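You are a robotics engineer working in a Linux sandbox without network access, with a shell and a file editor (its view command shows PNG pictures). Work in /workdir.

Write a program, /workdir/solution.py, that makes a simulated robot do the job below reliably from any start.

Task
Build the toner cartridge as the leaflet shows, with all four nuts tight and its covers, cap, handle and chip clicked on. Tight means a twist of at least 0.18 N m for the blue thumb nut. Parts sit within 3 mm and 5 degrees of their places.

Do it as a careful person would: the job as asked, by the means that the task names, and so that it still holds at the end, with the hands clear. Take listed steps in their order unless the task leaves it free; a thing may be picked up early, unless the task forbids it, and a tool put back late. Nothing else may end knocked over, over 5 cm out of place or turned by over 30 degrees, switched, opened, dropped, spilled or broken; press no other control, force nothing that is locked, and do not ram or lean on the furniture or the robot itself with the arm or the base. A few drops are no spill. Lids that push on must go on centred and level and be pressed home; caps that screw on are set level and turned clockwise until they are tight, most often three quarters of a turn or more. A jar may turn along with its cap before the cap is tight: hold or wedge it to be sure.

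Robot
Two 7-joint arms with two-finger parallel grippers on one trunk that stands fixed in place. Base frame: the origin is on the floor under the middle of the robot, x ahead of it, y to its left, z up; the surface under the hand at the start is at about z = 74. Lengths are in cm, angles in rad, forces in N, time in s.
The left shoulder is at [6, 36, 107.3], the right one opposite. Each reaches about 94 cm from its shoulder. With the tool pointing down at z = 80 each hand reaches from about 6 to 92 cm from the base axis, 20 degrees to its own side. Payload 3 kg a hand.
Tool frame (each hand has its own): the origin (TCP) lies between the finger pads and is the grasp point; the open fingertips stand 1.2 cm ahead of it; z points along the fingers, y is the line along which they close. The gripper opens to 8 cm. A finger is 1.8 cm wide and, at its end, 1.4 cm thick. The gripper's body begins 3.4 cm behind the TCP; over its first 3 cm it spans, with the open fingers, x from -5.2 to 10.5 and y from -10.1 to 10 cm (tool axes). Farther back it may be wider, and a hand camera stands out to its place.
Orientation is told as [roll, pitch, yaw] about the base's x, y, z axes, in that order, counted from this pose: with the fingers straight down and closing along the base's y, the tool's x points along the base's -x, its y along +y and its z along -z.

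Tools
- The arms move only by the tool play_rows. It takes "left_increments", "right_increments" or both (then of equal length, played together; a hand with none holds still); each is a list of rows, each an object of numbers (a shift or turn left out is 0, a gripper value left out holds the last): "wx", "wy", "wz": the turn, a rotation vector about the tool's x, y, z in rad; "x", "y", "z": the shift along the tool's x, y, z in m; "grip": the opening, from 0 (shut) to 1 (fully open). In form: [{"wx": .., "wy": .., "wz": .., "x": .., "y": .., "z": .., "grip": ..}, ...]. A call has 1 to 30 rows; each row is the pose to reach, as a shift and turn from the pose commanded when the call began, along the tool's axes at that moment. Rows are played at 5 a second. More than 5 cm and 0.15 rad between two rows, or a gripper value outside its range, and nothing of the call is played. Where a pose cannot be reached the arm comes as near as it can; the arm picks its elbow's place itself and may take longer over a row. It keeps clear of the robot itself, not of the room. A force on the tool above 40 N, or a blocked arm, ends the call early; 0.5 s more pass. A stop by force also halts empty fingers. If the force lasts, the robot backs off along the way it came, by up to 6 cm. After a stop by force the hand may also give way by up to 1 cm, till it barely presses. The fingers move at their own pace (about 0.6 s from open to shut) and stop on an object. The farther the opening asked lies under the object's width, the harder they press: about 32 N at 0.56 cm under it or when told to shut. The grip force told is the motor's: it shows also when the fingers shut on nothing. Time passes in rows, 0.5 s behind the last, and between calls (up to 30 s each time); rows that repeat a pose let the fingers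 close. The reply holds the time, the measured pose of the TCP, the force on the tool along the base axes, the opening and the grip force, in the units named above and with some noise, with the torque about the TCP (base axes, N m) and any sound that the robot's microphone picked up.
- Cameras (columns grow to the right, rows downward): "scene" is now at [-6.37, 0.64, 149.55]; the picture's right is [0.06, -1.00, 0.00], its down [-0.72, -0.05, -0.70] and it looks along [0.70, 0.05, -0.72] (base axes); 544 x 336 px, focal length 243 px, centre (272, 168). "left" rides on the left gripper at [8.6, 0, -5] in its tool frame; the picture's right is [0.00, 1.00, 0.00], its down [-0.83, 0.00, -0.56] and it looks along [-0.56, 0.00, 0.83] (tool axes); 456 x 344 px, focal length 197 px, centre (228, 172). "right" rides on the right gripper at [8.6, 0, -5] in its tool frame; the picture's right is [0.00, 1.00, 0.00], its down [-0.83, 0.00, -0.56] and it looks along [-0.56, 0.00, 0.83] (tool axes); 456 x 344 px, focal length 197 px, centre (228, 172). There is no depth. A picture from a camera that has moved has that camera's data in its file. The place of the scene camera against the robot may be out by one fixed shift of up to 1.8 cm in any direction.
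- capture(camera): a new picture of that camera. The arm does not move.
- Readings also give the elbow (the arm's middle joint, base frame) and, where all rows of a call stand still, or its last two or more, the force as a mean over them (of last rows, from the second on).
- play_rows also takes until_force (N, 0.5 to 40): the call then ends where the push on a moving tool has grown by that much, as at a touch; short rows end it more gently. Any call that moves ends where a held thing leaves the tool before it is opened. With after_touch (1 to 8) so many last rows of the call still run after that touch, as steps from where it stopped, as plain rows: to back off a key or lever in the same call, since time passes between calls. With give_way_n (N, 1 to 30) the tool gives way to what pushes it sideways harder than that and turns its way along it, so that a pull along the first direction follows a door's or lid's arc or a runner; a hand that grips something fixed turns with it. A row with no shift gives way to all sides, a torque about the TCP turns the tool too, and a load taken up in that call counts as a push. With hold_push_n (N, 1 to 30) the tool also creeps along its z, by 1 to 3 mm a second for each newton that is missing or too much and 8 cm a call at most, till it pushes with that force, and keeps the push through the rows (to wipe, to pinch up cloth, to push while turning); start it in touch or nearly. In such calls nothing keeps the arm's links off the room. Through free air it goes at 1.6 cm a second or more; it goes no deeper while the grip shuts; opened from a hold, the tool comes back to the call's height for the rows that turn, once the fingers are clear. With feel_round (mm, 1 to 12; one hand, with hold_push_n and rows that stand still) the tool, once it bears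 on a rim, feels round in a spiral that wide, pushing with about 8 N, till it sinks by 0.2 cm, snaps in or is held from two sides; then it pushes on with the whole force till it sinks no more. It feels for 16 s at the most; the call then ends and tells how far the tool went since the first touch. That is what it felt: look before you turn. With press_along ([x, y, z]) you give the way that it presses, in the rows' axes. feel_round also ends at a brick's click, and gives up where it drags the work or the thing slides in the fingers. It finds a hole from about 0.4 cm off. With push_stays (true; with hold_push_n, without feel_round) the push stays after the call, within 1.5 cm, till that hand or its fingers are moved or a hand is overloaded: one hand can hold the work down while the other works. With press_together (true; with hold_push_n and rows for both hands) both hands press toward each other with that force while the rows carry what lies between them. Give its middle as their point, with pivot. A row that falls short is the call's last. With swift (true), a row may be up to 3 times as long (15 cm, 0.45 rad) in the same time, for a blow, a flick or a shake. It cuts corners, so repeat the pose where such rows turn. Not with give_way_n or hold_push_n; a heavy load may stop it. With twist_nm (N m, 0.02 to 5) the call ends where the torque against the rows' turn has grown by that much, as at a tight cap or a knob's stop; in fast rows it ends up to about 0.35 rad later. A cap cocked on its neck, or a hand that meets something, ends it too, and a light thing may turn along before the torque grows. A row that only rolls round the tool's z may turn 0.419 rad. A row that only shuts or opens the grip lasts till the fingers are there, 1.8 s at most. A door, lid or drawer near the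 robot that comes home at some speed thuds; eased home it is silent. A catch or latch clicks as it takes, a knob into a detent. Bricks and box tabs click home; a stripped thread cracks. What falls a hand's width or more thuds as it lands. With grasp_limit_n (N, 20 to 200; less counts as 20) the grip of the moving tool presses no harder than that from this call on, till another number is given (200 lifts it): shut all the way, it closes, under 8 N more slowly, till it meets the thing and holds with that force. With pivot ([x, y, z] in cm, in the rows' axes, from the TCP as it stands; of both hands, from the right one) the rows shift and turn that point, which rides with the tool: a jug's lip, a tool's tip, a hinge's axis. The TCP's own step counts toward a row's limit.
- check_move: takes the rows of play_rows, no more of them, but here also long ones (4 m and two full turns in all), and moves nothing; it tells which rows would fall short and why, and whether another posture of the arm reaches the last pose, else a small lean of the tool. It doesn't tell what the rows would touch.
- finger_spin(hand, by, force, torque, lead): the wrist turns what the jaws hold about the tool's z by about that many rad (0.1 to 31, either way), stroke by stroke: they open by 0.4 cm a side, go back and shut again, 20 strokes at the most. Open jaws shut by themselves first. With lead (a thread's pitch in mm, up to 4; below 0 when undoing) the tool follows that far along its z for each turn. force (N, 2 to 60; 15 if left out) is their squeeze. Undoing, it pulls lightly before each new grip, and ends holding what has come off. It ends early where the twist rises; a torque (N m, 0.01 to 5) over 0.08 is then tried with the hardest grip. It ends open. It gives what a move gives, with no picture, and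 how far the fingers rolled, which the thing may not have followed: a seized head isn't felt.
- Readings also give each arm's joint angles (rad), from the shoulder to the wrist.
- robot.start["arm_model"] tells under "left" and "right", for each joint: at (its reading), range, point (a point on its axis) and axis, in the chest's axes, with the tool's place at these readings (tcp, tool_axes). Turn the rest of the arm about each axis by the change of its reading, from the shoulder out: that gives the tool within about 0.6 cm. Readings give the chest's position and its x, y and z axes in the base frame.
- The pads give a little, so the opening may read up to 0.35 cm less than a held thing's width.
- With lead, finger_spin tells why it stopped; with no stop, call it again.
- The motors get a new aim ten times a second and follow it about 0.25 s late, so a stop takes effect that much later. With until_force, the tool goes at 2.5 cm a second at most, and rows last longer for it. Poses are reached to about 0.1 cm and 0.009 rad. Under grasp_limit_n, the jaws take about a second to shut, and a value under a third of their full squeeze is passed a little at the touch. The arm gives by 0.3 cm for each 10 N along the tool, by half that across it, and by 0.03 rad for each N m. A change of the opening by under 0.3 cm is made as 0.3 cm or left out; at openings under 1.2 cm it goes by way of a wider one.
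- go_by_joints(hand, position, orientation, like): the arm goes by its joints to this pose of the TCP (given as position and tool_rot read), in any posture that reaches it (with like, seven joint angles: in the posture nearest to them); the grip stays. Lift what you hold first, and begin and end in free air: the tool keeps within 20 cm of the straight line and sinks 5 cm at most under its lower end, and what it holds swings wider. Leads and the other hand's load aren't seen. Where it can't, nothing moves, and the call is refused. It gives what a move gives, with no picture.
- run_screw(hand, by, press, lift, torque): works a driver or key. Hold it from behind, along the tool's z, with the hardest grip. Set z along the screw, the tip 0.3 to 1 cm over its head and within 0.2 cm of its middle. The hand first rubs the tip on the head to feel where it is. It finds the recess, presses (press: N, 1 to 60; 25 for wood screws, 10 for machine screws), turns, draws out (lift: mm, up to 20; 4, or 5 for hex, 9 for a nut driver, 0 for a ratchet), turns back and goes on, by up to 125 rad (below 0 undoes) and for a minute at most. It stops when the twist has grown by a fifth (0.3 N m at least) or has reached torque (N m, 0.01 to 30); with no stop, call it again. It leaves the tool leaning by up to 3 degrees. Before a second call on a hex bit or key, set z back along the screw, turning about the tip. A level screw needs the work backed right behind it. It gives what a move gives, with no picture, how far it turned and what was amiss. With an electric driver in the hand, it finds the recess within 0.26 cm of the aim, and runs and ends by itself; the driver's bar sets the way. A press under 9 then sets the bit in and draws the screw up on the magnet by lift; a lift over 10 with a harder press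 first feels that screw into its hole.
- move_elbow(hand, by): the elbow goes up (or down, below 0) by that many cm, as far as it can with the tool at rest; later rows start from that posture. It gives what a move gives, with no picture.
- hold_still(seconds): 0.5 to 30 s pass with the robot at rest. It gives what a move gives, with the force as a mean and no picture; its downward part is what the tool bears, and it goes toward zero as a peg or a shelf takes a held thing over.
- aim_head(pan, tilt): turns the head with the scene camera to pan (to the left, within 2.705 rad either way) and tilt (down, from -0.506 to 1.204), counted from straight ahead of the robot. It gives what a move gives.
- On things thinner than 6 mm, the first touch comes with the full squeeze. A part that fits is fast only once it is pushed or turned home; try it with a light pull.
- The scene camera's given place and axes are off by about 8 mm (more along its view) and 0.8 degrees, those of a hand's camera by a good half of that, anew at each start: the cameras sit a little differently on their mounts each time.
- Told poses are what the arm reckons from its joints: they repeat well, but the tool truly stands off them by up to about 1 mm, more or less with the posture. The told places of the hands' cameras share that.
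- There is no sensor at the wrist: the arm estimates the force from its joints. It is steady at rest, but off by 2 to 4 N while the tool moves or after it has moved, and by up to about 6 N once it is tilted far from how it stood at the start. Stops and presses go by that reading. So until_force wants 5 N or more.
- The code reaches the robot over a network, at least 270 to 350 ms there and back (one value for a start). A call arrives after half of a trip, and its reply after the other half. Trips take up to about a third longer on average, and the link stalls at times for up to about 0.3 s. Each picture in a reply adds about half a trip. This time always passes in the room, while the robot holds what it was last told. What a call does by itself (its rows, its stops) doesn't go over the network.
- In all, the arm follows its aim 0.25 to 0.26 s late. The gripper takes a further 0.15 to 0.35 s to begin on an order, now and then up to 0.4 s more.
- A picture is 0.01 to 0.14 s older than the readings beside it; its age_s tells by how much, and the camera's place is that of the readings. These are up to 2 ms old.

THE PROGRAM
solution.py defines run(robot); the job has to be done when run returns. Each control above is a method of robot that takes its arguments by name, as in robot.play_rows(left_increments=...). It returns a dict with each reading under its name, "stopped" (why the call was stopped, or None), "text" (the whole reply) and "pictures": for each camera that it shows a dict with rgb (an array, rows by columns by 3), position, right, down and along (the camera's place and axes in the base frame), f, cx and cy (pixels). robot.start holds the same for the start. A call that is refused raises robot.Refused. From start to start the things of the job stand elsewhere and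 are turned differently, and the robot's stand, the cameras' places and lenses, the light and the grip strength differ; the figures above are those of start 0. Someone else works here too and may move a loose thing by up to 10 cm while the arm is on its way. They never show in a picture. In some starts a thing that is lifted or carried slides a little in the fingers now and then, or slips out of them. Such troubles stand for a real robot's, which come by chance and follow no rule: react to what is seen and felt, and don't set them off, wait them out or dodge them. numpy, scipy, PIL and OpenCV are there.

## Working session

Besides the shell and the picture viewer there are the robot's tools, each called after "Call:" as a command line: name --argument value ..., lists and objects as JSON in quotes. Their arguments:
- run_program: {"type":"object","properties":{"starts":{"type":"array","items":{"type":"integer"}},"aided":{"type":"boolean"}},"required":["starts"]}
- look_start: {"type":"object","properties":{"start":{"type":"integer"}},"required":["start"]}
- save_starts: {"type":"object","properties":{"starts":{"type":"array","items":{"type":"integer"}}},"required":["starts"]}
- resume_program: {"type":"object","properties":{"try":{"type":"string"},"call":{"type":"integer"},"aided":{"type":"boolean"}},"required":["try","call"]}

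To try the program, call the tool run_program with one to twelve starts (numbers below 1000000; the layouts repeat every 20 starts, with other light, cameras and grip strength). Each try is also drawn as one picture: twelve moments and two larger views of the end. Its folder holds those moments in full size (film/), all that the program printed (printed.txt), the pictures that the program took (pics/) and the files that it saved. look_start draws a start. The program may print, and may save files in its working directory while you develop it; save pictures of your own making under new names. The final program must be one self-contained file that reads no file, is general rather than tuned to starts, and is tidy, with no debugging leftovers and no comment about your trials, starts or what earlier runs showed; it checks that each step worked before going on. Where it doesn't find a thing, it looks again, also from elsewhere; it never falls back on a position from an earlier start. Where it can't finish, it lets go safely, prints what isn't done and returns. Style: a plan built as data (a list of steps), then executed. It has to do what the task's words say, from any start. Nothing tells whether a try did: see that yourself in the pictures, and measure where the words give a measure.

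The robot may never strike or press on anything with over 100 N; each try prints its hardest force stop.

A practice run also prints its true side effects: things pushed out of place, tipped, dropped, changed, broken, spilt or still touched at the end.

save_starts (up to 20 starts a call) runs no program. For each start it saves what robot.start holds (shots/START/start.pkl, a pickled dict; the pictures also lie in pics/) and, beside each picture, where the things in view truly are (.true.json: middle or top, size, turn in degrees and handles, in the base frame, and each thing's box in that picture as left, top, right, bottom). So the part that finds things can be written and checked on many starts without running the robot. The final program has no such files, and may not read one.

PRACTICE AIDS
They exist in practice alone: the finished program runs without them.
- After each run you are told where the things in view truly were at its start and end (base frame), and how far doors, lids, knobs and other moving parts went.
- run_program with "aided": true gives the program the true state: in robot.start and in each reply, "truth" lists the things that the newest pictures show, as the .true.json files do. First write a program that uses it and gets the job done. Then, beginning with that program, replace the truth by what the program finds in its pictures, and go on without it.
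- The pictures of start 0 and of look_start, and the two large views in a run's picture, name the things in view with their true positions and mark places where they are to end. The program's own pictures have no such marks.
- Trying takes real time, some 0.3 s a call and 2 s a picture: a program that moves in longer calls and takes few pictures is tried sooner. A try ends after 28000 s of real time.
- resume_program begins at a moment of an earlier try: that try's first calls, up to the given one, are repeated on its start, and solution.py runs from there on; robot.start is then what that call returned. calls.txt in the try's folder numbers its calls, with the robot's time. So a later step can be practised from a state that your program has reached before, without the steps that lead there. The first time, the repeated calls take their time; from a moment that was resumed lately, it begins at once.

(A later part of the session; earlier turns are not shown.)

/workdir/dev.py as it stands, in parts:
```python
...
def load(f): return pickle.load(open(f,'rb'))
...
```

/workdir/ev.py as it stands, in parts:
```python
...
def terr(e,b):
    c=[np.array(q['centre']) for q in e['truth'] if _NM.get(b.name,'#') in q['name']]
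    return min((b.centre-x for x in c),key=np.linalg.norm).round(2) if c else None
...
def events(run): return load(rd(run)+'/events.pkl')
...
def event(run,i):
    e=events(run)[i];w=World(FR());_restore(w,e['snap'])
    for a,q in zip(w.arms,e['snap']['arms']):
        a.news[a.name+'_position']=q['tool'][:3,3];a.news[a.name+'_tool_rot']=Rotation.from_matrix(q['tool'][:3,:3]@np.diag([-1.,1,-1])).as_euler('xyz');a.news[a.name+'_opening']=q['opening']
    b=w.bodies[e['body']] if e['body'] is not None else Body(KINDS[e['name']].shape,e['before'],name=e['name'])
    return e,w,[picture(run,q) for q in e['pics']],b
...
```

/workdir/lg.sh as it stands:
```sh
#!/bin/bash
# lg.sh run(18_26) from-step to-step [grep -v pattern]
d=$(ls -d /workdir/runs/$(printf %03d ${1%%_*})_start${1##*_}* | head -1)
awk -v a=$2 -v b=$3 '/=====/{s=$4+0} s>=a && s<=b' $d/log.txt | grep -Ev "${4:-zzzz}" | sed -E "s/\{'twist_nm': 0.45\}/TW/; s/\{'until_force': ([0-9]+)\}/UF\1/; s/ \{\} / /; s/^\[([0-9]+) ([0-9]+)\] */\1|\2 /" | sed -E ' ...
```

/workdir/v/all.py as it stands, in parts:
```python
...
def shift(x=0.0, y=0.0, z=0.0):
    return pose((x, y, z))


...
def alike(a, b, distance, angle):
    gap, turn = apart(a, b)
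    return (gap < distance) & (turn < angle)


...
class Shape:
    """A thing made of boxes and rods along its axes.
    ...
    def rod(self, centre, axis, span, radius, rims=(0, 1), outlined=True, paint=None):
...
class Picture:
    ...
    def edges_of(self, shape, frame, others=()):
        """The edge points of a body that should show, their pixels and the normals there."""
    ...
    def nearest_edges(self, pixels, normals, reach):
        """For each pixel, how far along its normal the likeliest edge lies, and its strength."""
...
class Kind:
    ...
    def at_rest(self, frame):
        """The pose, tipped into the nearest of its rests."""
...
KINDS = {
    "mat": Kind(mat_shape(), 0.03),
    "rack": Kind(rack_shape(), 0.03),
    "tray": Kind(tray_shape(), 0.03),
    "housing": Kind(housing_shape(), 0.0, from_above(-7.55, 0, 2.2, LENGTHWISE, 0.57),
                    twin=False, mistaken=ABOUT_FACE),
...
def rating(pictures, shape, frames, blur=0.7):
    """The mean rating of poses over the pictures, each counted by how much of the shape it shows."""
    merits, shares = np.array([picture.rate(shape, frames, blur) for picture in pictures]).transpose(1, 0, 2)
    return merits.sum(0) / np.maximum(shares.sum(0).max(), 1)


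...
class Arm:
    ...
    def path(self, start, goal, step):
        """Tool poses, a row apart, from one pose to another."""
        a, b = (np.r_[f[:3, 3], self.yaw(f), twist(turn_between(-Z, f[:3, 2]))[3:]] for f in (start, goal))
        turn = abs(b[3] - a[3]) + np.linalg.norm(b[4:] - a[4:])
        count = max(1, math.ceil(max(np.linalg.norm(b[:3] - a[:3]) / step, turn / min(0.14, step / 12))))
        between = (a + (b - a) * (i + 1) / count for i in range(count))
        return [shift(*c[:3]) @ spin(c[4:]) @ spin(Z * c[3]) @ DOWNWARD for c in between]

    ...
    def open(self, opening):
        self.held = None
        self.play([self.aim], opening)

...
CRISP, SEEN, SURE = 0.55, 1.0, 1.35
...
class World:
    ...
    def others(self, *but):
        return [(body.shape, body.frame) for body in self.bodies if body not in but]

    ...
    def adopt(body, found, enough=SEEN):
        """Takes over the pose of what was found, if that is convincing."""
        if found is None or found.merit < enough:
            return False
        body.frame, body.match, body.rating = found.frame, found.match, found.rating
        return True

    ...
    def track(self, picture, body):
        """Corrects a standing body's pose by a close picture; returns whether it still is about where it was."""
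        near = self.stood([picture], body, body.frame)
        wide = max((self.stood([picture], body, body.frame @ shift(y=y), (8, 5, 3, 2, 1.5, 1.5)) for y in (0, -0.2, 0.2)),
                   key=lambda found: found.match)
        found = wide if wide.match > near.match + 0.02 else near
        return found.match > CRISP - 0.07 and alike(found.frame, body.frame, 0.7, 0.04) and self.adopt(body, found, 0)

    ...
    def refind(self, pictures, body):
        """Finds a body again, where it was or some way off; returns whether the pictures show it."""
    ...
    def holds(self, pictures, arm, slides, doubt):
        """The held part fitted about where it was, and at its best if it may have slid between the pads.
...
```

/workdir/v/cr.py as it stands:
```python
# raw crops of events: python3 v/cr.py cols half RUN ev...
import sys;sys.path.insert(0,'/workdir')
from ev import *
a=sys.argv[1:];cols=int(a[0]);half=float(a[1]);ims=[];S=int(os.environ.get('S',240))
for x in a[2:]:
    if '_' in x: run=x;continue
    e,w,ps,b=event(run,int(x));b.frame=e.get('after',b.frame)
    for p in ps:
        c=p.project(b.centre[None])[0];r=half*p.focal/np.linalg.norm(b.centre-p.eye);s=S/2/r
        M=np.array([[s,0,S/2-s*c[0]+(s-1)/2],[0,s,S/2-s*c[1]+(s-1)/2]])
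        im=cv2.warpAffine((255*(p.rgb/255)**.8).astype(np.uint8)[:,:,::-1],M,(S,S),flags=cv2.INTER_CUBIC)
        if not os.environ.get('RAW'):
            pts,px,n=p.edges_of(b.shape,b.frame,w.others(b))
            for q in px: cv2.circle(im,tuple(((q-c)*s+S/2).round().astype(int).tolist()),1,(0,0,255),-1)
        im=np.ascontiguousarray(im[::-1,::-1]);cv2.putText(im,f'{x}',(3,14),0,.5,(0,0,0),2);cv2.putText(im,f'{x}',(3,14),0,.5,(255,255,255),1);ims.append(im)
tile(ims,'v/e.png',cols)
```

View /workdir/v/e.png

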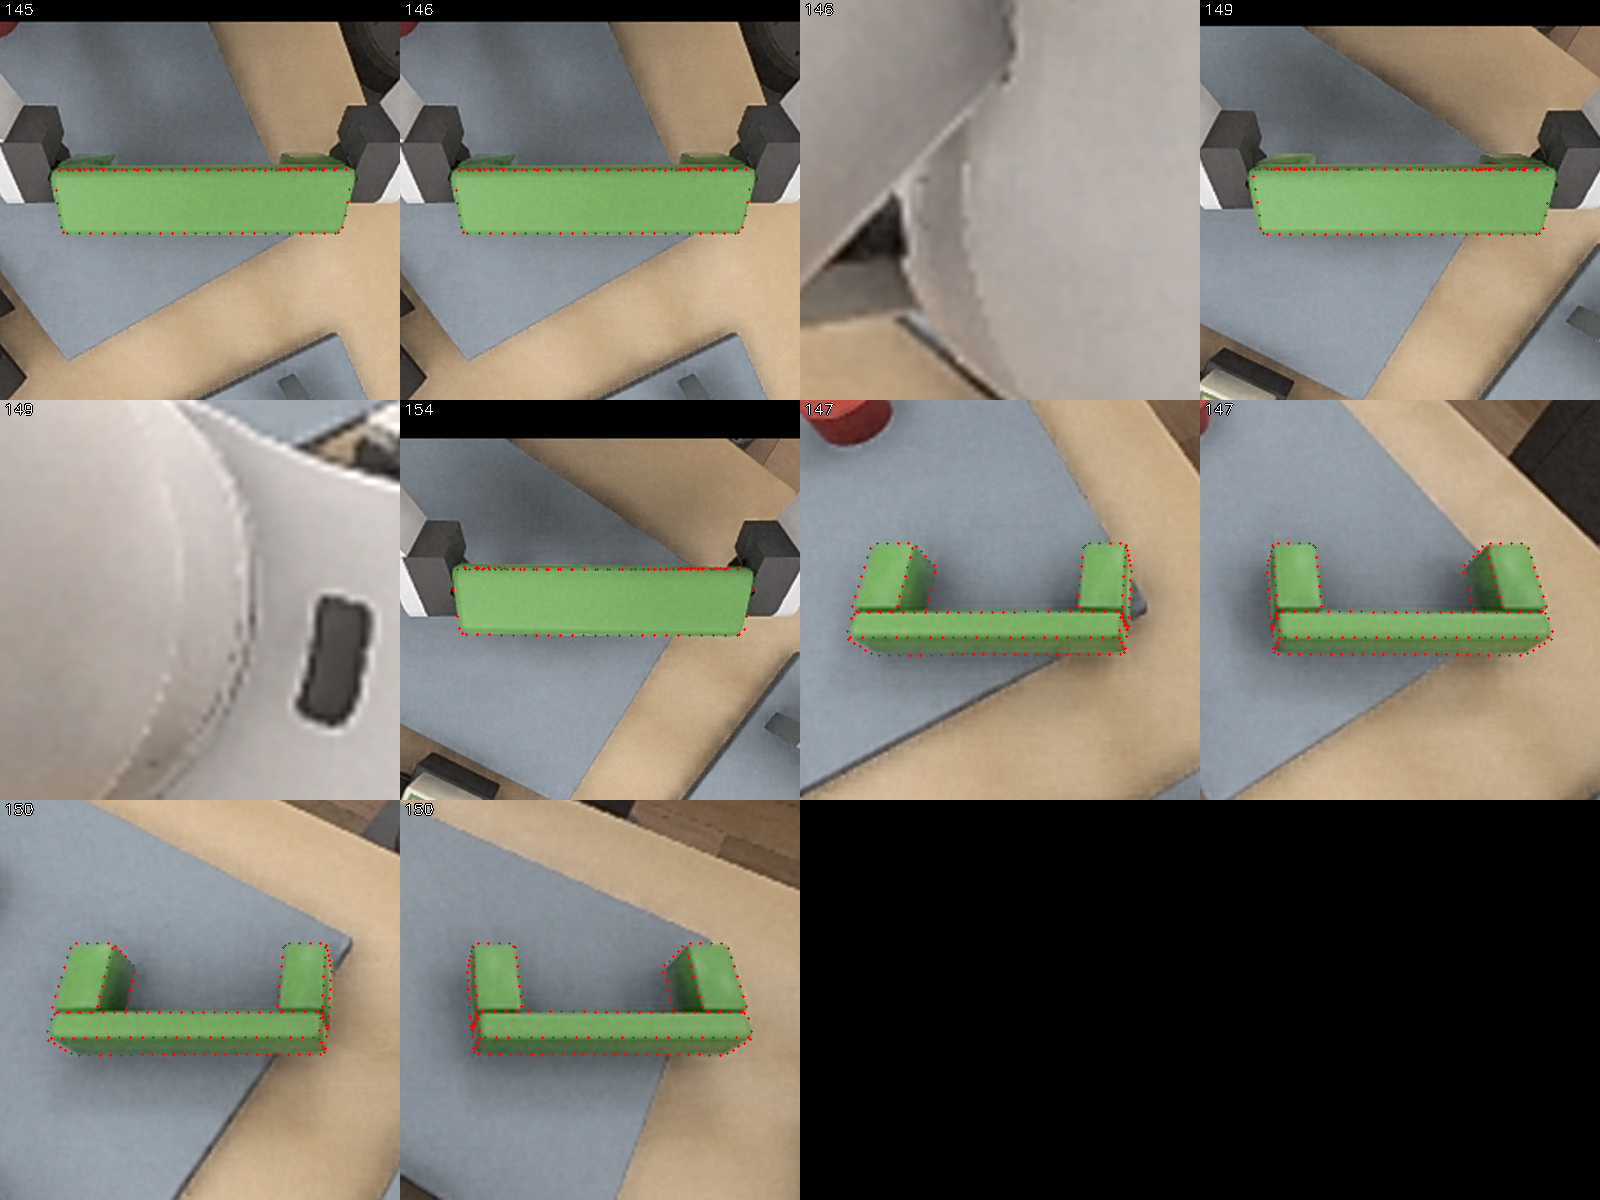

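```bash
cd /workdir; export OMP_NUM_THREADS=1; W=150 ./lg.sh 28_50 20 20 "UF8|track|set_down|  \. l at|  \. r at" | head -30; S=400 python3 v/cr.py 4 6 28_58 151 168 28_50 $(W=150 ./lg.sh 28_50 20 20 | grep -oE "refind #[0-9]+ chip" | head -2 | grep -oE "[0-9]+")
```

```text
617|1074 ===== 20 click on the chip (wall 2585 cpu 121)
617|1074 route right seat=False c4.09 w2.58 lean[.65,.52] tool[52.15,-9.76,76.18] to[65.92,-24.4,74.81] 
621|1085 refind #220 chip True 0.75/1.07 d[-.02,.24,.04][.19,.714,-2.555] at[52.21,-10.11,75.29] slant1.02 err 
621|1085 examine True [25.27,1.56,1.33] 
621|1085 route None 
621|1085 STOP the chip could not be brought to its place
696|1210 ===== 20 click on the chip (wall 2880 cpu 136)
696|1210 route None 
700|1217 refind #238 chip True 0.67/0.88 d[.08,.25,-.1][-.173,-.719,2.559] at[52.28,-10.21,75.08] slant1.57 err 
700|1217 examine True [25.13,1.13,1.99] 
700|1217 route right seat=False c3.86 w2.58 lean[.79,.39] tool[52.17,-9.8,76.07] to[56.45,-4.77,74.74] 
703|1227 . r UF8 at [52.15,-9.82,76.1] F [-.3,-.4,.6] M [.12,-.15,.12] op 4.01 0.0   
704|1228 take op 2.55 f 29.9 
706|1234 holds  n1 gain 0.21 kept 0.68 best 1.25 d[-.02,.77,-.09][-.27,0,0] 
708|1238 holds #240 n2 gain 0.41 kept 0.73 best 1.30 d[-.01,-.02,.12][-.27,-.01,.01] 
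709|1242 hold #239 chip  0.87/0.43 d[-.01,.01,.1][-.271,-.01,.007] at[56.56,-4.83,77.64] slant0.13 err 
711|1246 . r UF7 at [56.33,-4.74,76.47] F [.7,-.5,-.3] M [-.05,-.03,.18] op 2.55 29.6 STOP r4 force  
713|1249 route right seat=True c1.22 w2.58 lean[0,.0] tool[56.39,-4.77,76.58] to[64.13,11.95,75.77] 
717|1253 refind #241 chip True 0.78/1.08 d[.03,.06,.31][1.571,-.005,-.005] at[57.48,-4.75,75.15] slant1.57 err 
717|1253 examine True [17.97,1.06,1.57] 
717|1253 route right seat=False c4.06 w2.58 lean[.65,.52] tool[57.77,-4.75,76.18] to[54.13,.02,74.74] 
719|1259 . r UF8 at [57.82,-4.73,76.2] F [-.7,-.4,-.5] M [.12,-.02,.04] op 3.94 0.1   
720|1261 take op 2.55 f 29.9 
722|1264 hold #242 chip  0.74/0.11 d[0,0,-.03][-.003,0,.0] at[54.49,.07,77.4] slant0.41 err 
724|1268 . r UF7 at [53.66,-.02,76.23] F [-.4,-1.0,.8] M [-.16,0,.04] op 2.55 30.0   
726|1271 route right seat=True c1.22 w2.58 lean[0,.0] tool[54.08,-.02,76.31] to[64.13,11.95,75.77] 
730|1275 refind #243 chip True 0.71/0.62 d[.05,-.37,-.09][0,0,.004] at[54.11,-.07,75.22] err 
730|1275 examine True [15.64,.99,.07] 
730|1275 route right seat=True c1.25 w2.58 lean[0,.0] tool[53.71,-.07,76.22] to[64.13,11.95,75.77] 
734|1283 . r UF8 at [53.68,-.08,76.12] F [.7,1.3,-.7] M [-.16,-.07,.05] op 3.98 0.0   
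```

View /workdir/v/e.png

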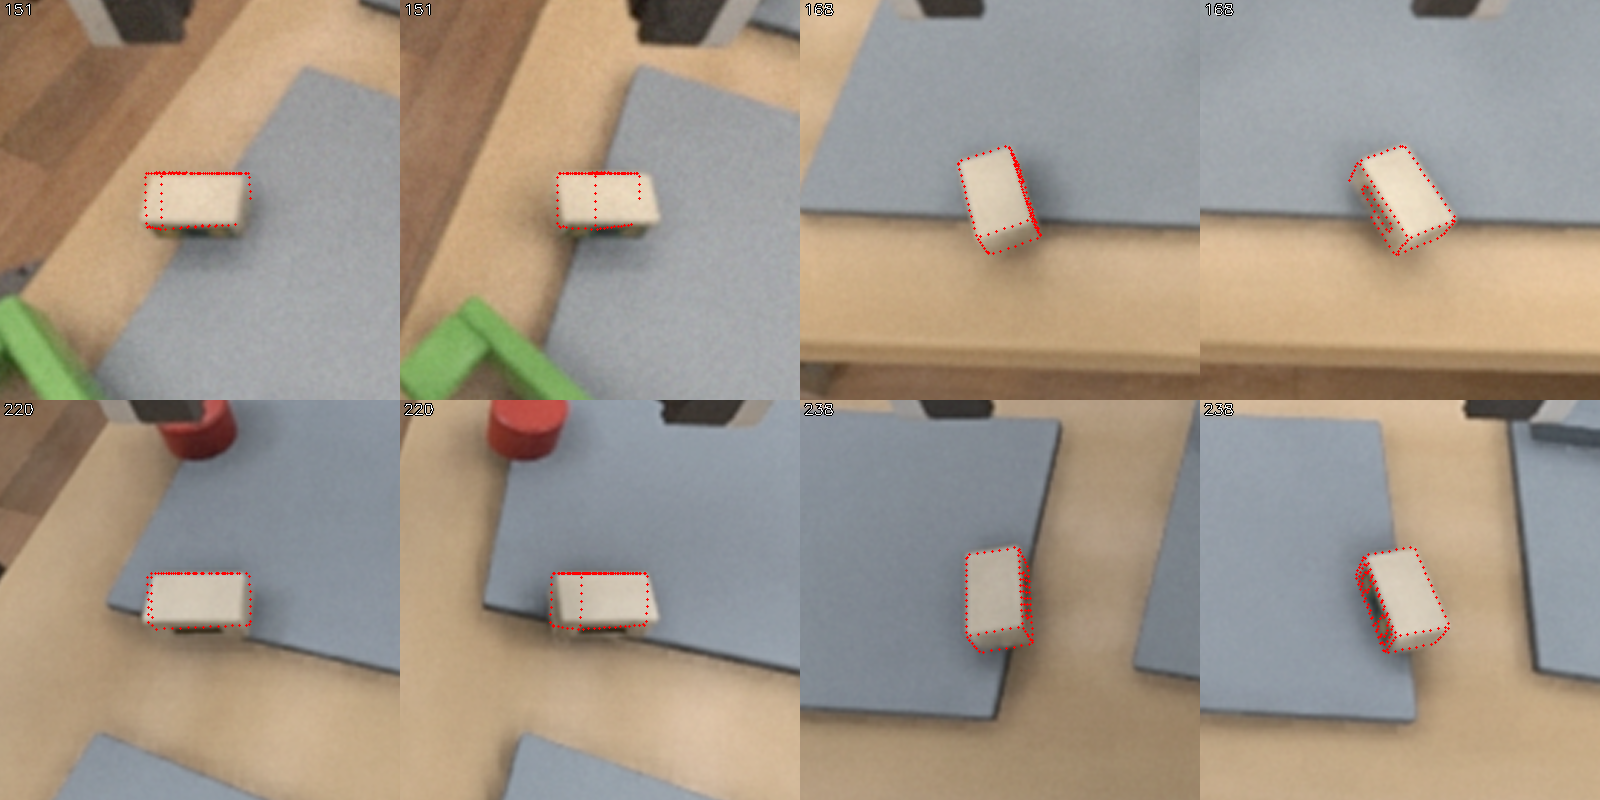

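```bash
cd /workdir; export OMP_NUM_THREADS=1; cp -r src old/src_ctx9; cat ed.py build.py | head -60; sed -n 1,30p dev.py; cat v/h1.py
```

```text
def sub(p,*pairs):
    p='/workdir/src/'+p;s=open(p).read()
    for a,b in zip(pairs[::2],pairs[1::2]):
        assert s.count(a)>=1,(p,a);s=s.replace(a,b)
    open(p,'w').write(s)
def cut(p,a,b,new):
    p='/workdir/src/'+p;s=open(p).read();i=s.index(a);j=s.index(b,i+1) if b else len(s)
    open(p,'w').write(s[:i]+new+s[j:])
import sys,glob,os
src=''.join(open(f).read() for f in sorted(glob.glob('/workdir/src/[0-9]*.py')))
for t in sys.argv[1:]: src+='\n\n'+open(t).read()
open('/workdir/solution.py','w').write(src);compile(src,'solution.py','exec');print(len(src.splitlines()),'lines')
import glob,pickle,sys,os,time
def source(upto=99):
    return ''.join(open(f).read() for f in sorted(glob.glob('/workdir/src/[0-9]*.py')) if int(os.path.basename(f)[:2])<=upto)
exec(compile(source(),'/workdir/v/all.py','exec'));open('/workdir/v/all.py','w').write(source())
np.set_printoptions(precision=3,suppress=True,linewidth=170)
def load(f): return pickle.load(open(f,'rb'))
def overlay(pic,bodies,others=(),s=2,gam=0.7,crop=None,flip=True,pad=15):
    im=cv2.resize((255*(pic.rgb/255)**gam).astype(np.uint8)[:,:,::-1],None,fx=s,fy=s,interpolation=cv2.INTER_CUBIC);allp=[]
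    for b in bodies:
        rest=[(c.shape,c.frame) for c in bodies if c is not b]+list(others)
        pts,px,n=pic.edges_of(b.shape,b.frame,rest);allp.append(px)
        e,st=pic.nearest_edges(px,n,1.5)
        for p,ee,ss in zip(px,e,st):
            cv2.circle(im,(int((p[0]*s-.5)*16),int((p[1]*s-.5)*16)),12 if s<3 else 18,(0,255,0) if abs(ee)<.7 and ss>4 else (0,0,255),-1,cv2.LINE_AA,4)
    if crop=='auto':
        a=np.concatenate(allp)
        crop=(*np.maximum(a.min(0)-pad,0),*(a.max(0)+pad)) if len(a) else (0,0,50,50)
    if crop is not None: c=[int(x*s) for x in crop];im=im[c[1]:c[3],c[0]:c[2]]
    return np.ascontiguousarray(im[::-1,::-1] if flip else im)
def tile(ims,out,cols=1):
    rows=[ims[i:i+cols] for i in range(0,len(ims),cols)]
    W=max(sum(i.shape[1] for i in r) for r in rows);M=np.zeros((sum(max(i.shape[0] for i in r) for r in rows),W,3),np.uint8);y=0
    for r in rows:
        x=0
        for i in r: M[y:y+i.shape[0],x:x+i.shape[1]]=i;x+=i.shape[1]
        y+=max(i.shape[0] for i in r)
    cv2.imwrite(out,M)
def toolpose(r,h): return pose(r[h+'_position'],Rotation.from_euler('xyz',r[h+'_tool_rot']).as_matrix()@np.diag([-1.,1,-1]))
MOUNT0=pose((8.6,0,-5),np.array([[0,1,0],[-.8269,0,-.5624],[-.5624,0,.8269]]).T)
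CAL=load('/workdir/cal203.pkl')
# replay hold events with the true in-hand pose disturbed
import sys;sys.path.insert(0,'/workdir')
from ev import *
import types
for run in sys.argv[1:]:
    E=events(run)
    for e in E:
        if e['kind'] not in('hold','hold2'): continue
        e,w,ps,b=event(run,e['i']);arm=[a for a in w.arms if a.held][0]
        er=terr(e,b)
        if er is not None and np.linalg.norm(er)>.3: continue
        if arm.held.name not in LOADS['rack']+('bar','metering'): continue
        k,best,g=w.holds(ps,arm,(.4,1.2),.25);tr=KINDS[b.name].travel(best.frame,k.frame)
        if len(ps)>1 or g>.1 or b.name in LOADS['rack']: print(run,e['i'],b.name,len(ps),f'kept {k.merit:.2f}',terr(e,types.SimpleNamespace(name=b.name,centre=k.centre)),f'best {best.merit:.2f} gain {g:.2f} tr {tr:.2f}',terr(e,types.SimpleNamespace(name=b.name,centre=best.centre)) if g>.1 else '')
```

```bash
cd /workdir; export OMP_NUM_THREADS=1; cat > v/r1.py <<'E'
# replay refind / hold events; save results for comparison: python3 v/r1.py out names runs...
import sys;sys.path.insert(0,'/workdir')
from ev import *
out=[];names=sys.argv[2].split(',')
for run in sys.argv[3:]:
    for e in events(run):
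        if e['name'] not in names or e['kind']=='hold2': continue
        e,w,ps,b=event(run,e['i']);old=e.get('after',b.frame);ok=None
        if e['kind']=='refind': ok=w.refind(ps,b)
        elif e['kind']=='track': ok=w.track(ps[0],b)
        else:
            arm=[a for a in w.arms if a.held][0];k,best,g=w.holds(ps,arm,(.4,1.2),.25)
            ok=g>=.1 and w.adopt(b,best,SEEN-.1)
            if not ok: w.adopt(b,k,SEEN-.3)
            ok=round(g,2)
        er=terr(e,b)
        out.append(dict(run=run,i=e['i'],kind=e['kind'],name=b.name,ok=ok,match=b.match,rating=b.rating,frame=b.frame,before=e['before'],old=old,err=er))
pickle.dump(out,open(sys.argv[1],'wb'))
E
R="28_48 28_50 28_52 28_54 28_58 28_61 28_71 28_77"
(time python3 v/r1.py v/a_small.pkl chip,handle,cap,nut $R) 2>&1 | grep real &
(time python3 v/r1.py v/a_roll.pkl auger,supply,developer,charge,drum $R 26_40 26_41 26_45 26_51) 2>&1 | grep real; wait
```

```text
real	2m43.427s
real	3m2.942s
```

```bash
cd /workdir; export OMP_NUM_THREADS=1; cat > v/r2.py <<'E'
import sys;sys.path.insert(0,'/workdir')
from ev import *
for f in sys.argv[1:]:
    D=load(f);print('==',f)
    for name in sorted({d['name'] for d in D}):
        for kind in ('refind','hold','track'):
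            S=[d for d in D if d['name']==name and d['kind']==kind]
            if not S: continue
            E=[(d,d['frame'][:3,:3].T@d['err']) for d in S if d['err'] is not None]
            line=f"{name:9} {kind:6} n{len(S):3} match {np.median([d['match'] for d in S]):.2f} min {min(d['match'] for d in S):.2f} merit {np.median([d['match']+d['rating'] for d in S]):.2f} p5 {np.percentile([d['match']+d['rating'] for d in S],5):.2f}"
            if kind=='hold': line+=f" slides {sum(d['ok']>=.1 for d in S)}"
            else: line+=f" fails {sum(not d['ok'] for d in S)}"
            if E:
                A=np.array([e for _,e in E]);line+=f" |err| med {np.median(np.abs(A),0).round(2)} p90 {np.percentile(np.abs(A),90,0).round(2)} bad "+' '.join(f"{d['run']}#{d['i']}:{np.abs(e).max():.1f}" for d,e in E if np.abs(e).max()>.28)[:150]
            if kind=='refind' and KINDS[name].small: line+=' tilted '+' '.join(f"{d['run']}#{d['i']}" for d in S if not alike(d['frame'],KINDS[name].at_rest(d['frame']),1,.1))
            print(line)
E
python3 v/r2.py v/a_small.pkl v/a_roll.pkl
```

```text
== v/a_small.pkl
cap       refind n 12 match 0.81 min 0.67 merit 2.17 p5 2.11 fails 0 |err| med [0.03 0.03 0.1 ] p90 [0.09 0.06 0.16] bad  tilted 
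cap       hold   n 12 match 0.83 min 0.61 merit 1.78 p5 1.53 slides 0 |err| med [0.05 0.03 0.12] p90 [0.08 0.07 0.19] bad 
chip      refind n 26 match 0.71 min 0.64 merit 1.58 p5 1.50 fails 0 |err| med [0.05 0.04 0.03] p90 [0.05 0.04 0.03] bad  tilted 28_50#220 28_58#151
chip      hold   n 30 match 0.76 min 0.59 merit 1.43 p5 1.18 slides 8
handle    refind n 21 match 0.73 min 0.65 merit 1.82 p5 1.70 fails 0 tilted 28_50#221 28_77#148
handle    hold   n 21 match 0.65 min 0.43 merit 1.41 p5 1.02 slides 7 |err| med [0.01 0.03 0.06] p90 [0.01 0.03 0.06] bad 
nut       refind n 50 match 0.85 min 0.69 merit 2.06 p5 1.91 fails 0 |err| med [0.03 0.05 0.06] p90 [0.09 0.1  0.1 ] bad  tilted 
nut       hold   n 49 match 0.86 min 0.61 merit 1.58 p5 1.35 slides 1 |err| med [0.04 0.04 0.06] p90 [0.1  0.1  0.13] bad 
== v/a_roll.pkl
auger     refind n 34 match 0.64 min 0.44 merit 1.39 p5 1.23 fails 0 |err| med [0.09 0.05 0.07] p90 [1.24 0.11 0.26] bad 28_48#12:0.4 28_61#4:2.3 28_61#11:1.1 26_40#19:2.1 26_40#28:3.5 26_41#11:1.3
auger     hold   n 53 match 0.40 min 0.00 merit 0.72 p5 0.00 slides 4 |err| med [0.14 0.03 0.07] p90 [2.04 0.07 0.23] bad 28_52#4:0.4 28_52#6:0.4 28_52#8:0.4 28_61#5:2.2 28_61#7:2.3 28_61#9:2.2 28_61#12:1.1 28_61#14:1.0 26_40#11:1.5 26_40#14:1.5 26_40#16:1.5 26_40#20:6.2 
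charge    refind n 24 match 0.78 min 0.54 merit 1.63 p5 1.35 fails 0 |err| med [0.05 0.04 0.1 ] p90 [0.11 0.1  0.3 ] bad 28_48#36:0.4 26_40#58:0.3 26_41#36:0.4 26_45#30:0.3
charge    hold   n 36 match 0.83 min 0.57 merit 1.25 p5 1.06 slides 2 |err| med [0.04 0.03 0.07] p90 [0.1  0.08 0.19] bad 28_58#32:0.4 26_40#59:0.3
developer refind n 23 match 0.68 min 0.55 merit 1.35 p5 1.13 fails 0 |err| med [0.07 0.12 0.1 ] p90 [0.38 0.18 0.29] bad 28_50#18:0.3 28_61#46:0.7 28_61#56:0.4 26_41#28:0.7
developer hold   n 33 match 0.69 min 0.53 merit 1.12 p5 0.87 slides 4 |err| med [0.04 0.02 0.04] p90 [0.09 0.07 0.15] bad 28_61#42:0.3
drum      refind n 22 match 0.78 min 0.62 merit 1.75 p5 1.58 fails 0 |err| med [0.05 0.04 0.11] p90 [0.08 0.07 0.26] bad 28_77#34:0.3 26_40#67:0.3
drum      hold   n 31 match 0.78 min 0.49 merit 1.25 p5 1.11 slides 1 |err| med [0.04 0.04 0.06] p90 [0.09 0.09 0.21] bad 
supply    refind n 24 match 0.84 min 0.71 merit 1.88 p5 1.63 fails 0 |err| med [0.05 0.04 0.05] p90 [0.12 0.07 0.15] bad 
supply    hold   n 36 match 0.84 min 0.72 merit 1.49 p5 1.39 slides 1 |err| med [0.04 0.03 0.05] p90 [0.11 0.06 0.11] bad 
```

```bash
cd /workdir; export OMP_NUM_THREADS=1; cat > v/r3.py <<'E'
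import sys;sys.path.insert(0,'/workdir')
from ev import *
D=load('v/a_roll.pkl')
def ends_shape(name,step=.12):
    r=KINDS[name].shape.rods[0][3];s=Shape('white',step)
    for side in(-1,1):
        s.rod((0,0,0),0,(side*10.9,side*11.85),r,(1,) if r>.5 else ())
        s.rod((0,0,0),0,(side*11.85,side*12.5),min(r,.5),rims=(1,));s.rod((0,0,0),0,(side*12.5,side*13.85),.3,rims=(1,))
    return s
def score(ps,shape,frame,others):
    t=n=0
    for p in ps:
        _,px,nm=p.edges_of(shape,frame,others);e,s=p.nearest_edges(px,nm,1.5)
        t+=((s>4)*np.exp(-(e/.9)**2)-.4).sum();n+=len(e)
    return t
xs=np.arange(-3.6,3.61,.1);rows=[]
for d in D:
    if d['name']!=sys.argv[1] or d['err'] is None or d['kind']!=sys.argv[2]: continue
    e,w,ps,b=event(d['run'],d['i']);f=d['frame'];er=(f[:3,:3].T@d['err']);tf=f@shift(-er[0]);sh=ends_shape(b.name)
    if d['match']<.3: continue
    a=rating(ps,b.shape,np.array([tf@shift(x) for x in xs]));s=np.array([score(ps,sh,tf@shift(x),w.others(b)) for x in xs])
    k=s.argmax();far=np.abs(xs-xs[k])>.35
    print(d['run'],d['i'],f'err {er[0]:.2f} | rating best {xs[a.argmax()]:.1f} ({a.max()-a[36]:.2f}) | ends best {xs[k]:.1f} {s[k]:.0f} at0 {s[35:38].max():.0f} next {s[far].max():.0f}')
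E
python3 v/r3.py auger refind > v/o1.txt & python3 v/r3.py auger hold > v/o2.txt; wait; paste -d'\n' v/o1.txt | head -40; echo; cat v/o2.txt; python3 - <<'E'
import json,glob,numpy as np
for s in (0,1,2,3,4,5):
    t=json.load(open(glob.glob(f'/workdir/shots/{s}/pics/*scene.true.json')[0]));t=t if isinstance(t,list) else list(t.values())[0]
    print(s,[(q['name'][:9],q.get('centre')) for q in t if any(k in q['name'] for k in('rack','auger','supply','drum ','develop'))])
E
```

```text
28_48 3 err -0.04 | rating best 0.0 (0.00) | ends best 0.1 18 at0 18 next 10
28_48 12 err 0.36 | rating best 0.3 (0.07) | ends best 0.0 33 at0 33 next 20
28_50 2 err 0.00 | rating best 0.1 (0.01) | ends best -0.1 28 at0 28 next 17
28_50 9 err 0.20 | rating best -0.2 (0.04) | ends best -0.1 31 at0 31 next 26
28_52 3 err 0.22 | rating best 0.2 (0.08) | ends best -1.1 35 at0 16 next 32
28_52 10 err -0.03 | rating best 0.1 (0.00) | ends best -0.1 48 at0 48 next 41
28_52 12 err 0.01 | rating best 0.0 (0.00) | ends best -0.1 56 at0 56 next 43
28_52 14 err -0.08 | rating best 1.4 (0.04) | ends best 0.3 43 at0 41 next 41
28_52 24 err 0.28 | rating best 1.4 (0.01) | ends best -0.2 45 at0 41 next 28
28_54 3 err 0.20 | rating best 0.0 (0.00) | ends best 0.2 35 at0 33 next 31
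28_54 10 err 0.11 | rating best 0.1 (0.00) | ends best 0.0 43 at0 43 next 35
28_58 3 err 0.03 | rating best 0.0 (0.00) | ends best -0.1 22 at0 22 next 16
28_58 10 err 0.10 | rating best 0.1 (0.02) | ends best -0.1 26 at0 26 next 13
28_61 3 err -0.15 | rating best -0.2 (0.07) | ends best -0.2 38 at0 34 next 23
28_61 4 err -2.30 | rating best -2.3 (0.15) | ends best 1.9 22 at0 4 next 16
28_61 11 err 1.10 | rating best 1.0 (0.19) | ends best 1.1 18 at0 -8 next 8
28_61 28 err 0.04 | rating best -0.1 (0.02) | ends best -0.5 42 at0 34 next 38
28_61 30 err 0.07 | rating best 0.0 (0.00) | ends best -1.2 35 at0 31 next 31
28_71 3 err -0.07 | rating best 0.0 (0.00) | ends best 0.1 24 at0 24 next 17
28_71 10 err -0.07 | rating best 0.1 (0.00) | ends best -0.1 37 at0 37 next 35
28_71 12 err 0.10 | rating best 0.1 (0.00) | ends best -0.2 22 at0 20 next 18
28_77 2 err -0.01 | rating best 0.0 (0.00) | ends best -0.2 46 at0 39 next 44
28_77 9 err -0.05 | rating best 1.5 (0.04) | ends best 0.0 51 at0 51 next 47
26_40 2 err 0.08 | rating best 0.1 (0.03) | ends best 0.1 29 at0 29 next 24
26_40 19 err 2.14 | rating best -0.6 (0.06) | ends best -1.8 10 at0 3 next 7
26_40 28 err -3.49 | rating best -0.7 (0.10) | ends best -2.2 11 at0 -24 next 9
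26_40 30 err 0.06 | rating best 0.1 (0.04) | ends best 0.1 34 at0 34 next 20
26_40 39 err -0.18 | rating best -0.1 (0.04) | ends best 0.0 32 at0 32 next 21
26_41 3 err 0.06 | rating best 0.0 (0.00) | ends best 0.1 33 at0 33 next 25
26_41 11 err 1.30 | rating best 1.4 (0.05) | ends best 2.6 32 at0 31 next 31
26_45 2 err -0.06 | rating best 0.1 (0.00) | ends best 0.3 22 at0 21 next 22
26_45 11 err 0.20 | rating best 1.5 (0.17) | ends best 0.2 18 at0 10 next 16
26_51 3 err 0.03 | rating best 0.1 (0.02) | ends best 1.3 19 at0 19 next 19
26_51 12 err 0.14 | rating best 1.5 (0.12) | ends best 0.2 23 at0 20 next 15

28_48 4 err -0.19 | rating best 1.5 (0.13) | ends best 0.1 14 at0 14 next 11
28_48 6 err 0.10 | rating best 2.2 (0.16) | ends best 0.5 13 at0 13 next 13
28_48 8 err 0.08 | rating best 2.2 (0.12) | ends best 0.1 14 at0 14 next 11
28_48 10 err 0.06 | rating best 2.1 (0.14) | ends best 0.1 14 at0 14 next 12
28_50 5 err 0.07 | rating best 2.3 (0.11) | ends best 0.0 13 at0 13 next 9
28_50 7 err 0.07 | rating best 2.3 (0.15) | ends best 1.6 14 at0 11 next 11
28_52 4 err -0.39 | rating best 2.2 (0.19) | ends best 0.1 19 at0 19 next 15
28_54 4 err -0.06 | rating best -0.2 (0.04) | ends best 0.4 16 at0 15 next 14
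28_54 6 err -0.19 | rating best -0.4 (0.09) | ends best 0.1 18 at0 18 next 16
28_54 8 err -0.10 | rating best 1.6 (0.03) | ends best 0.2 15 at0 12 next 12
28_61 16 err 0.11 | rating best 0.1 (0.19) | ends best 0.1 31 at0 31 next 18
28_61 19 err 0.21 | rating best 0.2 (0.26) | ends best 0.2 24 at0 15 next 16
28_61 21 err 0.16 | rating best 0.2 (0.22) | ends best 0.2 25 at0 25 next 19
28_61 23 err 0.16 | rating best 0.2 (0.24) | ends best 0.1 24 at0 24 next 18
28_61 25 err 0.18 | rating best 0.2 (0.31) | ends best 0.2 30 at0 27 next 20
28_71 6 err 0.05 | rating best 2.1 (0.15) | ends best 0.2 15 at0 12 next 12
28_77 3 err 0.18 | rating best 0.2 (0.10) | ends best 0.2 19 at0 12 next 16
28_77 5 err 0.28 | rating best 2.3 (0.14) | ends best 0.4 17 at0 15 next 17
28_77 7 err 0.16 | rating best -2.1 (0.14) | ends best 0.3 21 at0 12 next 16
26_40 8 err -0.01 | rating best 0.0 (0.00) | ends best 0.0 14 at0 14 next 11
26_40 34 err 0.23 | rating best 1.7 (0.07) | ends best 0.3 19 at0 13 next 13
26_40 36 err 0.36 | rating best 0.2 (0.13) | ends best 0.2 23 at0 16 next 14
26_41 4 err 0.04 | rating best 0.1 (0.06) | ends best 0.1 18 at0 18 next 12
26_41 6 err 0.10 | rating best 0.1 (0.14) | ends best 0.1 19 at0 19 next 10
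26_41 8 err 0.11 | rating best 1.5 (0.09) | ends best 0.2 22 at0 18 next 11
26_45 3 err -0.14 | rating best 2.2 (0.14) | ends best 0.1 11 at0 11 next 5
26_45 6 err 0.08 | rating best 2.2 (0.17) | ends best 0.3 9 at0 9 next 5
26_45 8 err 0.06 | rating best 2.2 (0.11) | ends best 0.1 18 at0 18 next 13
26_51 4 err 0.05 | rating best -0.4 (0.04) | ends best 0.4 9 at0 8 next 7
26_51 7 err 0.02 | rating best -3.0 (0.08) | ends best 0.3 9 at0 9 next 5
26_51 9 err 0.00 | rating best -3.2 (0.01) | ends best 0.0 17 at0 17 next 11Traceback (most recent call last):
  File "<stdin>", line 4, in <module>
TypeError: 'float' object is not iterable
```

```bash
cd /workdir; export OMP_NUM_THREADS=1; python3 ev.py 1.3 3 28_61 4 11 5 7 26_40 19 28; python3 - <<'E'
import json,glob,numpy as np
for s in (0,1,2,3,4,5):
    t=json.load(open(glob.glob(f'/workdir/shots/{s}/pics/*scene.true.json')[0]))
    t=t if isinstance(t,list) else [v for v in t.values() if isinstance(v,list) and v and isinstance(v[0],dict)][0]
    print(s,[(q['name'][:9],q.get('centre')) for q in t if any(k in q['name'] for k in('rack','auger','supply','imaging','develop'))])
E
```

```text
0 [('toner aug', [64.0, 51.3, 76.6]), ('supply ro', [64.4, 46.1, 76.6]), ('developer', [64.7, 40.9, 76.6]), ('imaging d', [65.1, 35.5, 76.6])]
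1 [('toner aug', [71.1, 35.6, 76.6]), ('supply ro', [71.1, 30.4, 76.6]), ('developer', [71.0, 25.2, 76.6]), ('imaging d', [71.0, 19.8, 76.6])]
2 [('toner aug', [64.3, 56.2, 76.6]), ('supply ro', [64.2, 51.0, 76.6]), ('developer', [64.1, 45.8, 76.6]), ('imaging d', [64.0, 40.4, 76.6])]
3 [('toner aug', [64.9, 50.1, 76.6]), ('supply ro', [64.9, 44.9, 76.6]), ('developer', [64.9, 39.7, 76.6]), ('imaging d', [64.9, 34.3, 76.6])]
4 [('toner aug', [66.6, 46.4, 76.6]), ('supply ro', [66.7, 41.2, 76.6]), ('developer', [66.8, 36.0, 76.6]), ('imaging d', [66.9, 30.6, 76.6])]
5 [('toner aug', [63.2, 51.3, 76.6]), ('supply ro', [63.5, 46.1, 76.6]), ('developer', [63.7, 40.9, 76.6]), ('imaging d', [64.0, 35.5, 76.6])]
```

View /workdir/v/e.png

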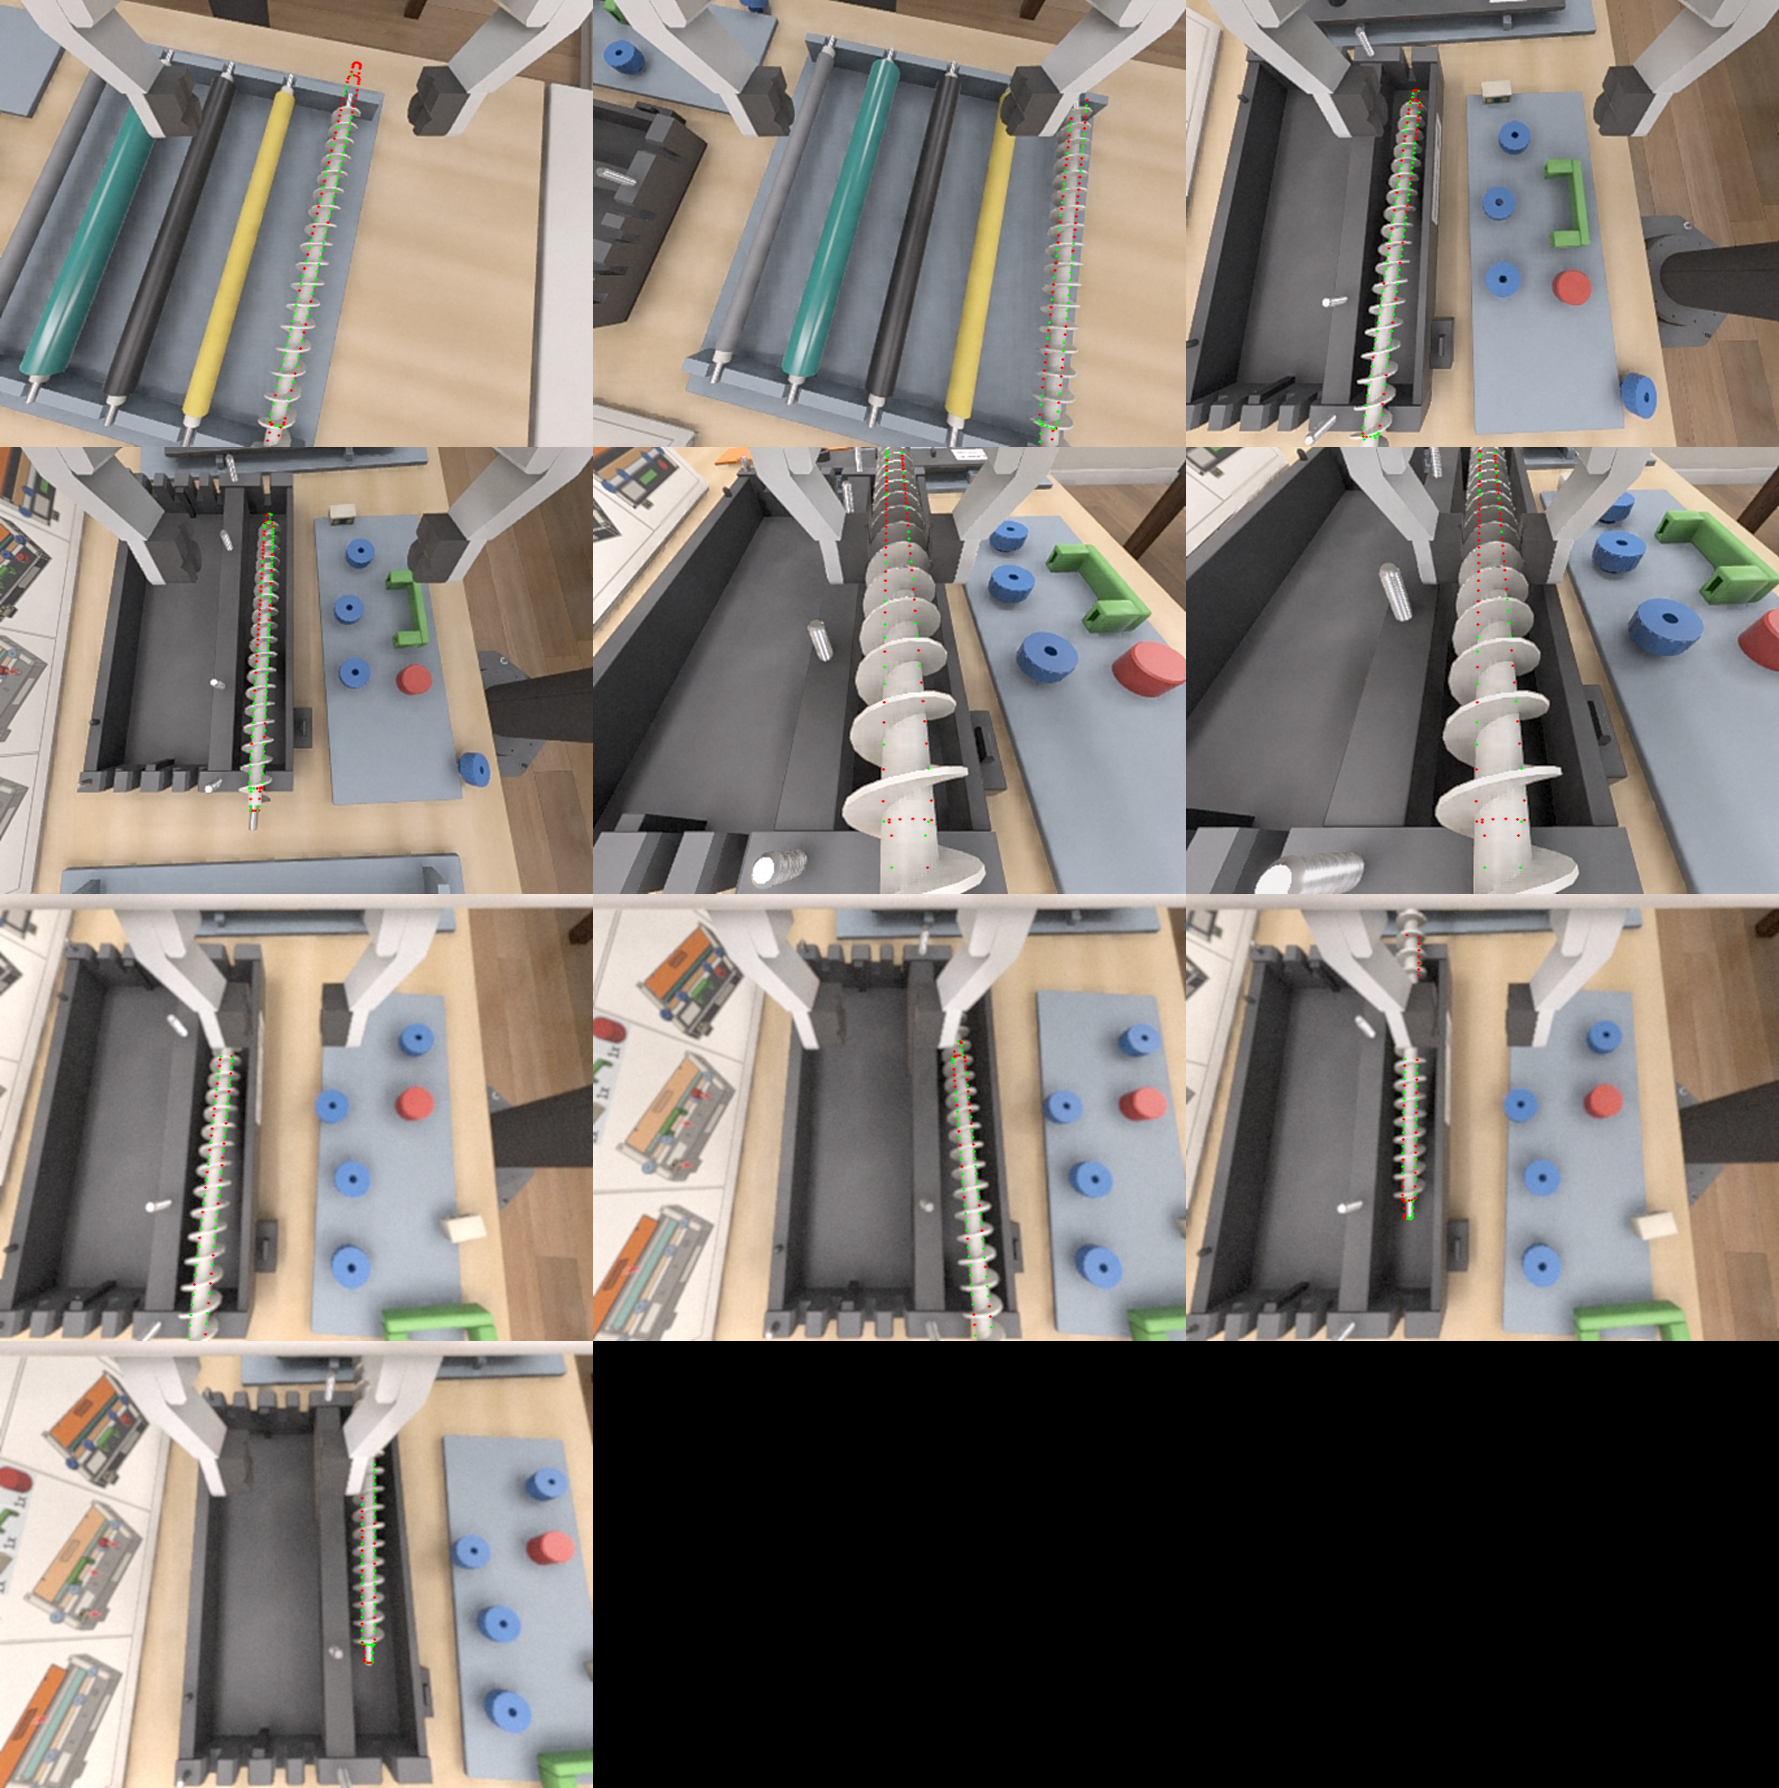

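```bash
cd /workdir; export OMP_NUM_THREADS=1; cat > v/r4.py <<'E'
# half length of collar end / axle end, from refind events with truth
import sys;sys.path.insert(0,'/workdir')
from ev import *
D=load('v/a_roll.pkl')
for name in ('auger','supply','drum','charge','developer'):
  for what,r0,xs in (('collar',None,np.arange(12.1,12.9,.05)),('axle',.3,np.arange(13.4,14.2,.05))):
    tot=np.zeros(len(xs))
    for d in D:
        if d['name']!=name or d['err'] is None or np.abs(d['err']).max()>.25 or d['match']<.3: continue
        e,w,ps,b=event(d['run'],d['i']);f=d['frame'];er=(f[:3,:3].T@d['err']);tf=f@shift(-er[0]);r=r0 or min(KINDS[name].shape.rods[0][3],.5)
        for k,x in enumerate(xs):
            s=Shape('white',.05)
            for side in(-1,1): s.rod((0,0,0),0,(side*(x-.3),side*x),r,rims=(1,),outlined=False)
            for p in ps:
                _,px,nm=p.edges_of(s,tf,w.others(b));ee,st=p.nearest_edges(px,nm,1.5);tot[k]+=((st>4)*np.exp(-(ee/.6)**2)).sum()
    print(name,what,f'{xs[tot.argmax()]:.2f}',(tot/tot.max()).round(1))
E
time python3 v/r4.py
```

```text
auger collar 12.35 [0.8 0.8 0.8 0.8 0.9 1.  0.8 0.7 0.5 0.4 0.3 0.3 0.3 0.3 0.3 0.3 0.3]
auger axle 13.80 [0.5 0.5 0.5 0.5 0.5 0.6 0.7 0.9 1.  0.9 0.8 0.6 0.5 0.5 0.5 0.5]
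supply collar 12.50 [0.6 0.6 0.6 0.6 0.6 0.7 0.9 1.  1.  0.9 0.6 0.4 0.3 0.2 0.2 0.2 0.2]
supply axle 13.85 [0.5 0.5 0.5 0.5 0.4 0.4 0.5 0.7 0.9 1.  0.8 0.6 0.4 0.4 0.5 0.5]
drum collar 12.50 [0.7 0.6 0.7 0.7 0.8 0.8 0.8 0.9 1.  0.8 0.7 0.5 0.4 0.4 0.3 0.3 0.2]
drum axle 13.85 [0.5 0.5 0.5 0.5 0.5 0.5 0.7 0.9 1.  1.  0.9 0.9 0.6 0.5 0.4 0.5]
charge collar 12.45 [0.6 0.6 0.6 0.6 0.6 0.7 0.8 1.  1.  0.9 0.7 0.6 0.5 0.4 0.3 0.3 0.3]
charge axle 13.80 [0.6 0.6 0.5 0.5 0.5 0.6 0.7 0.8 1.  1.  0.9 0.8 0.6 0.6 0.4 0.5]
developer collar 12.50 [0.7 0.7 0.7 0.7 0.7 0.7 0.7 0.9 1.  0.8 0.6 0.5 0.4 0.3 0.2 0.2 0.2]
developer axle 13.85 [0.5 0.5 0.4 0.5 0.5 0.5 0.5 0.7 0.8 1.  0.7 0.5 0.5 0.4 0.3 0.3]
real	1m8.079s
user	1m7.782s
sys	0m0.260s
```

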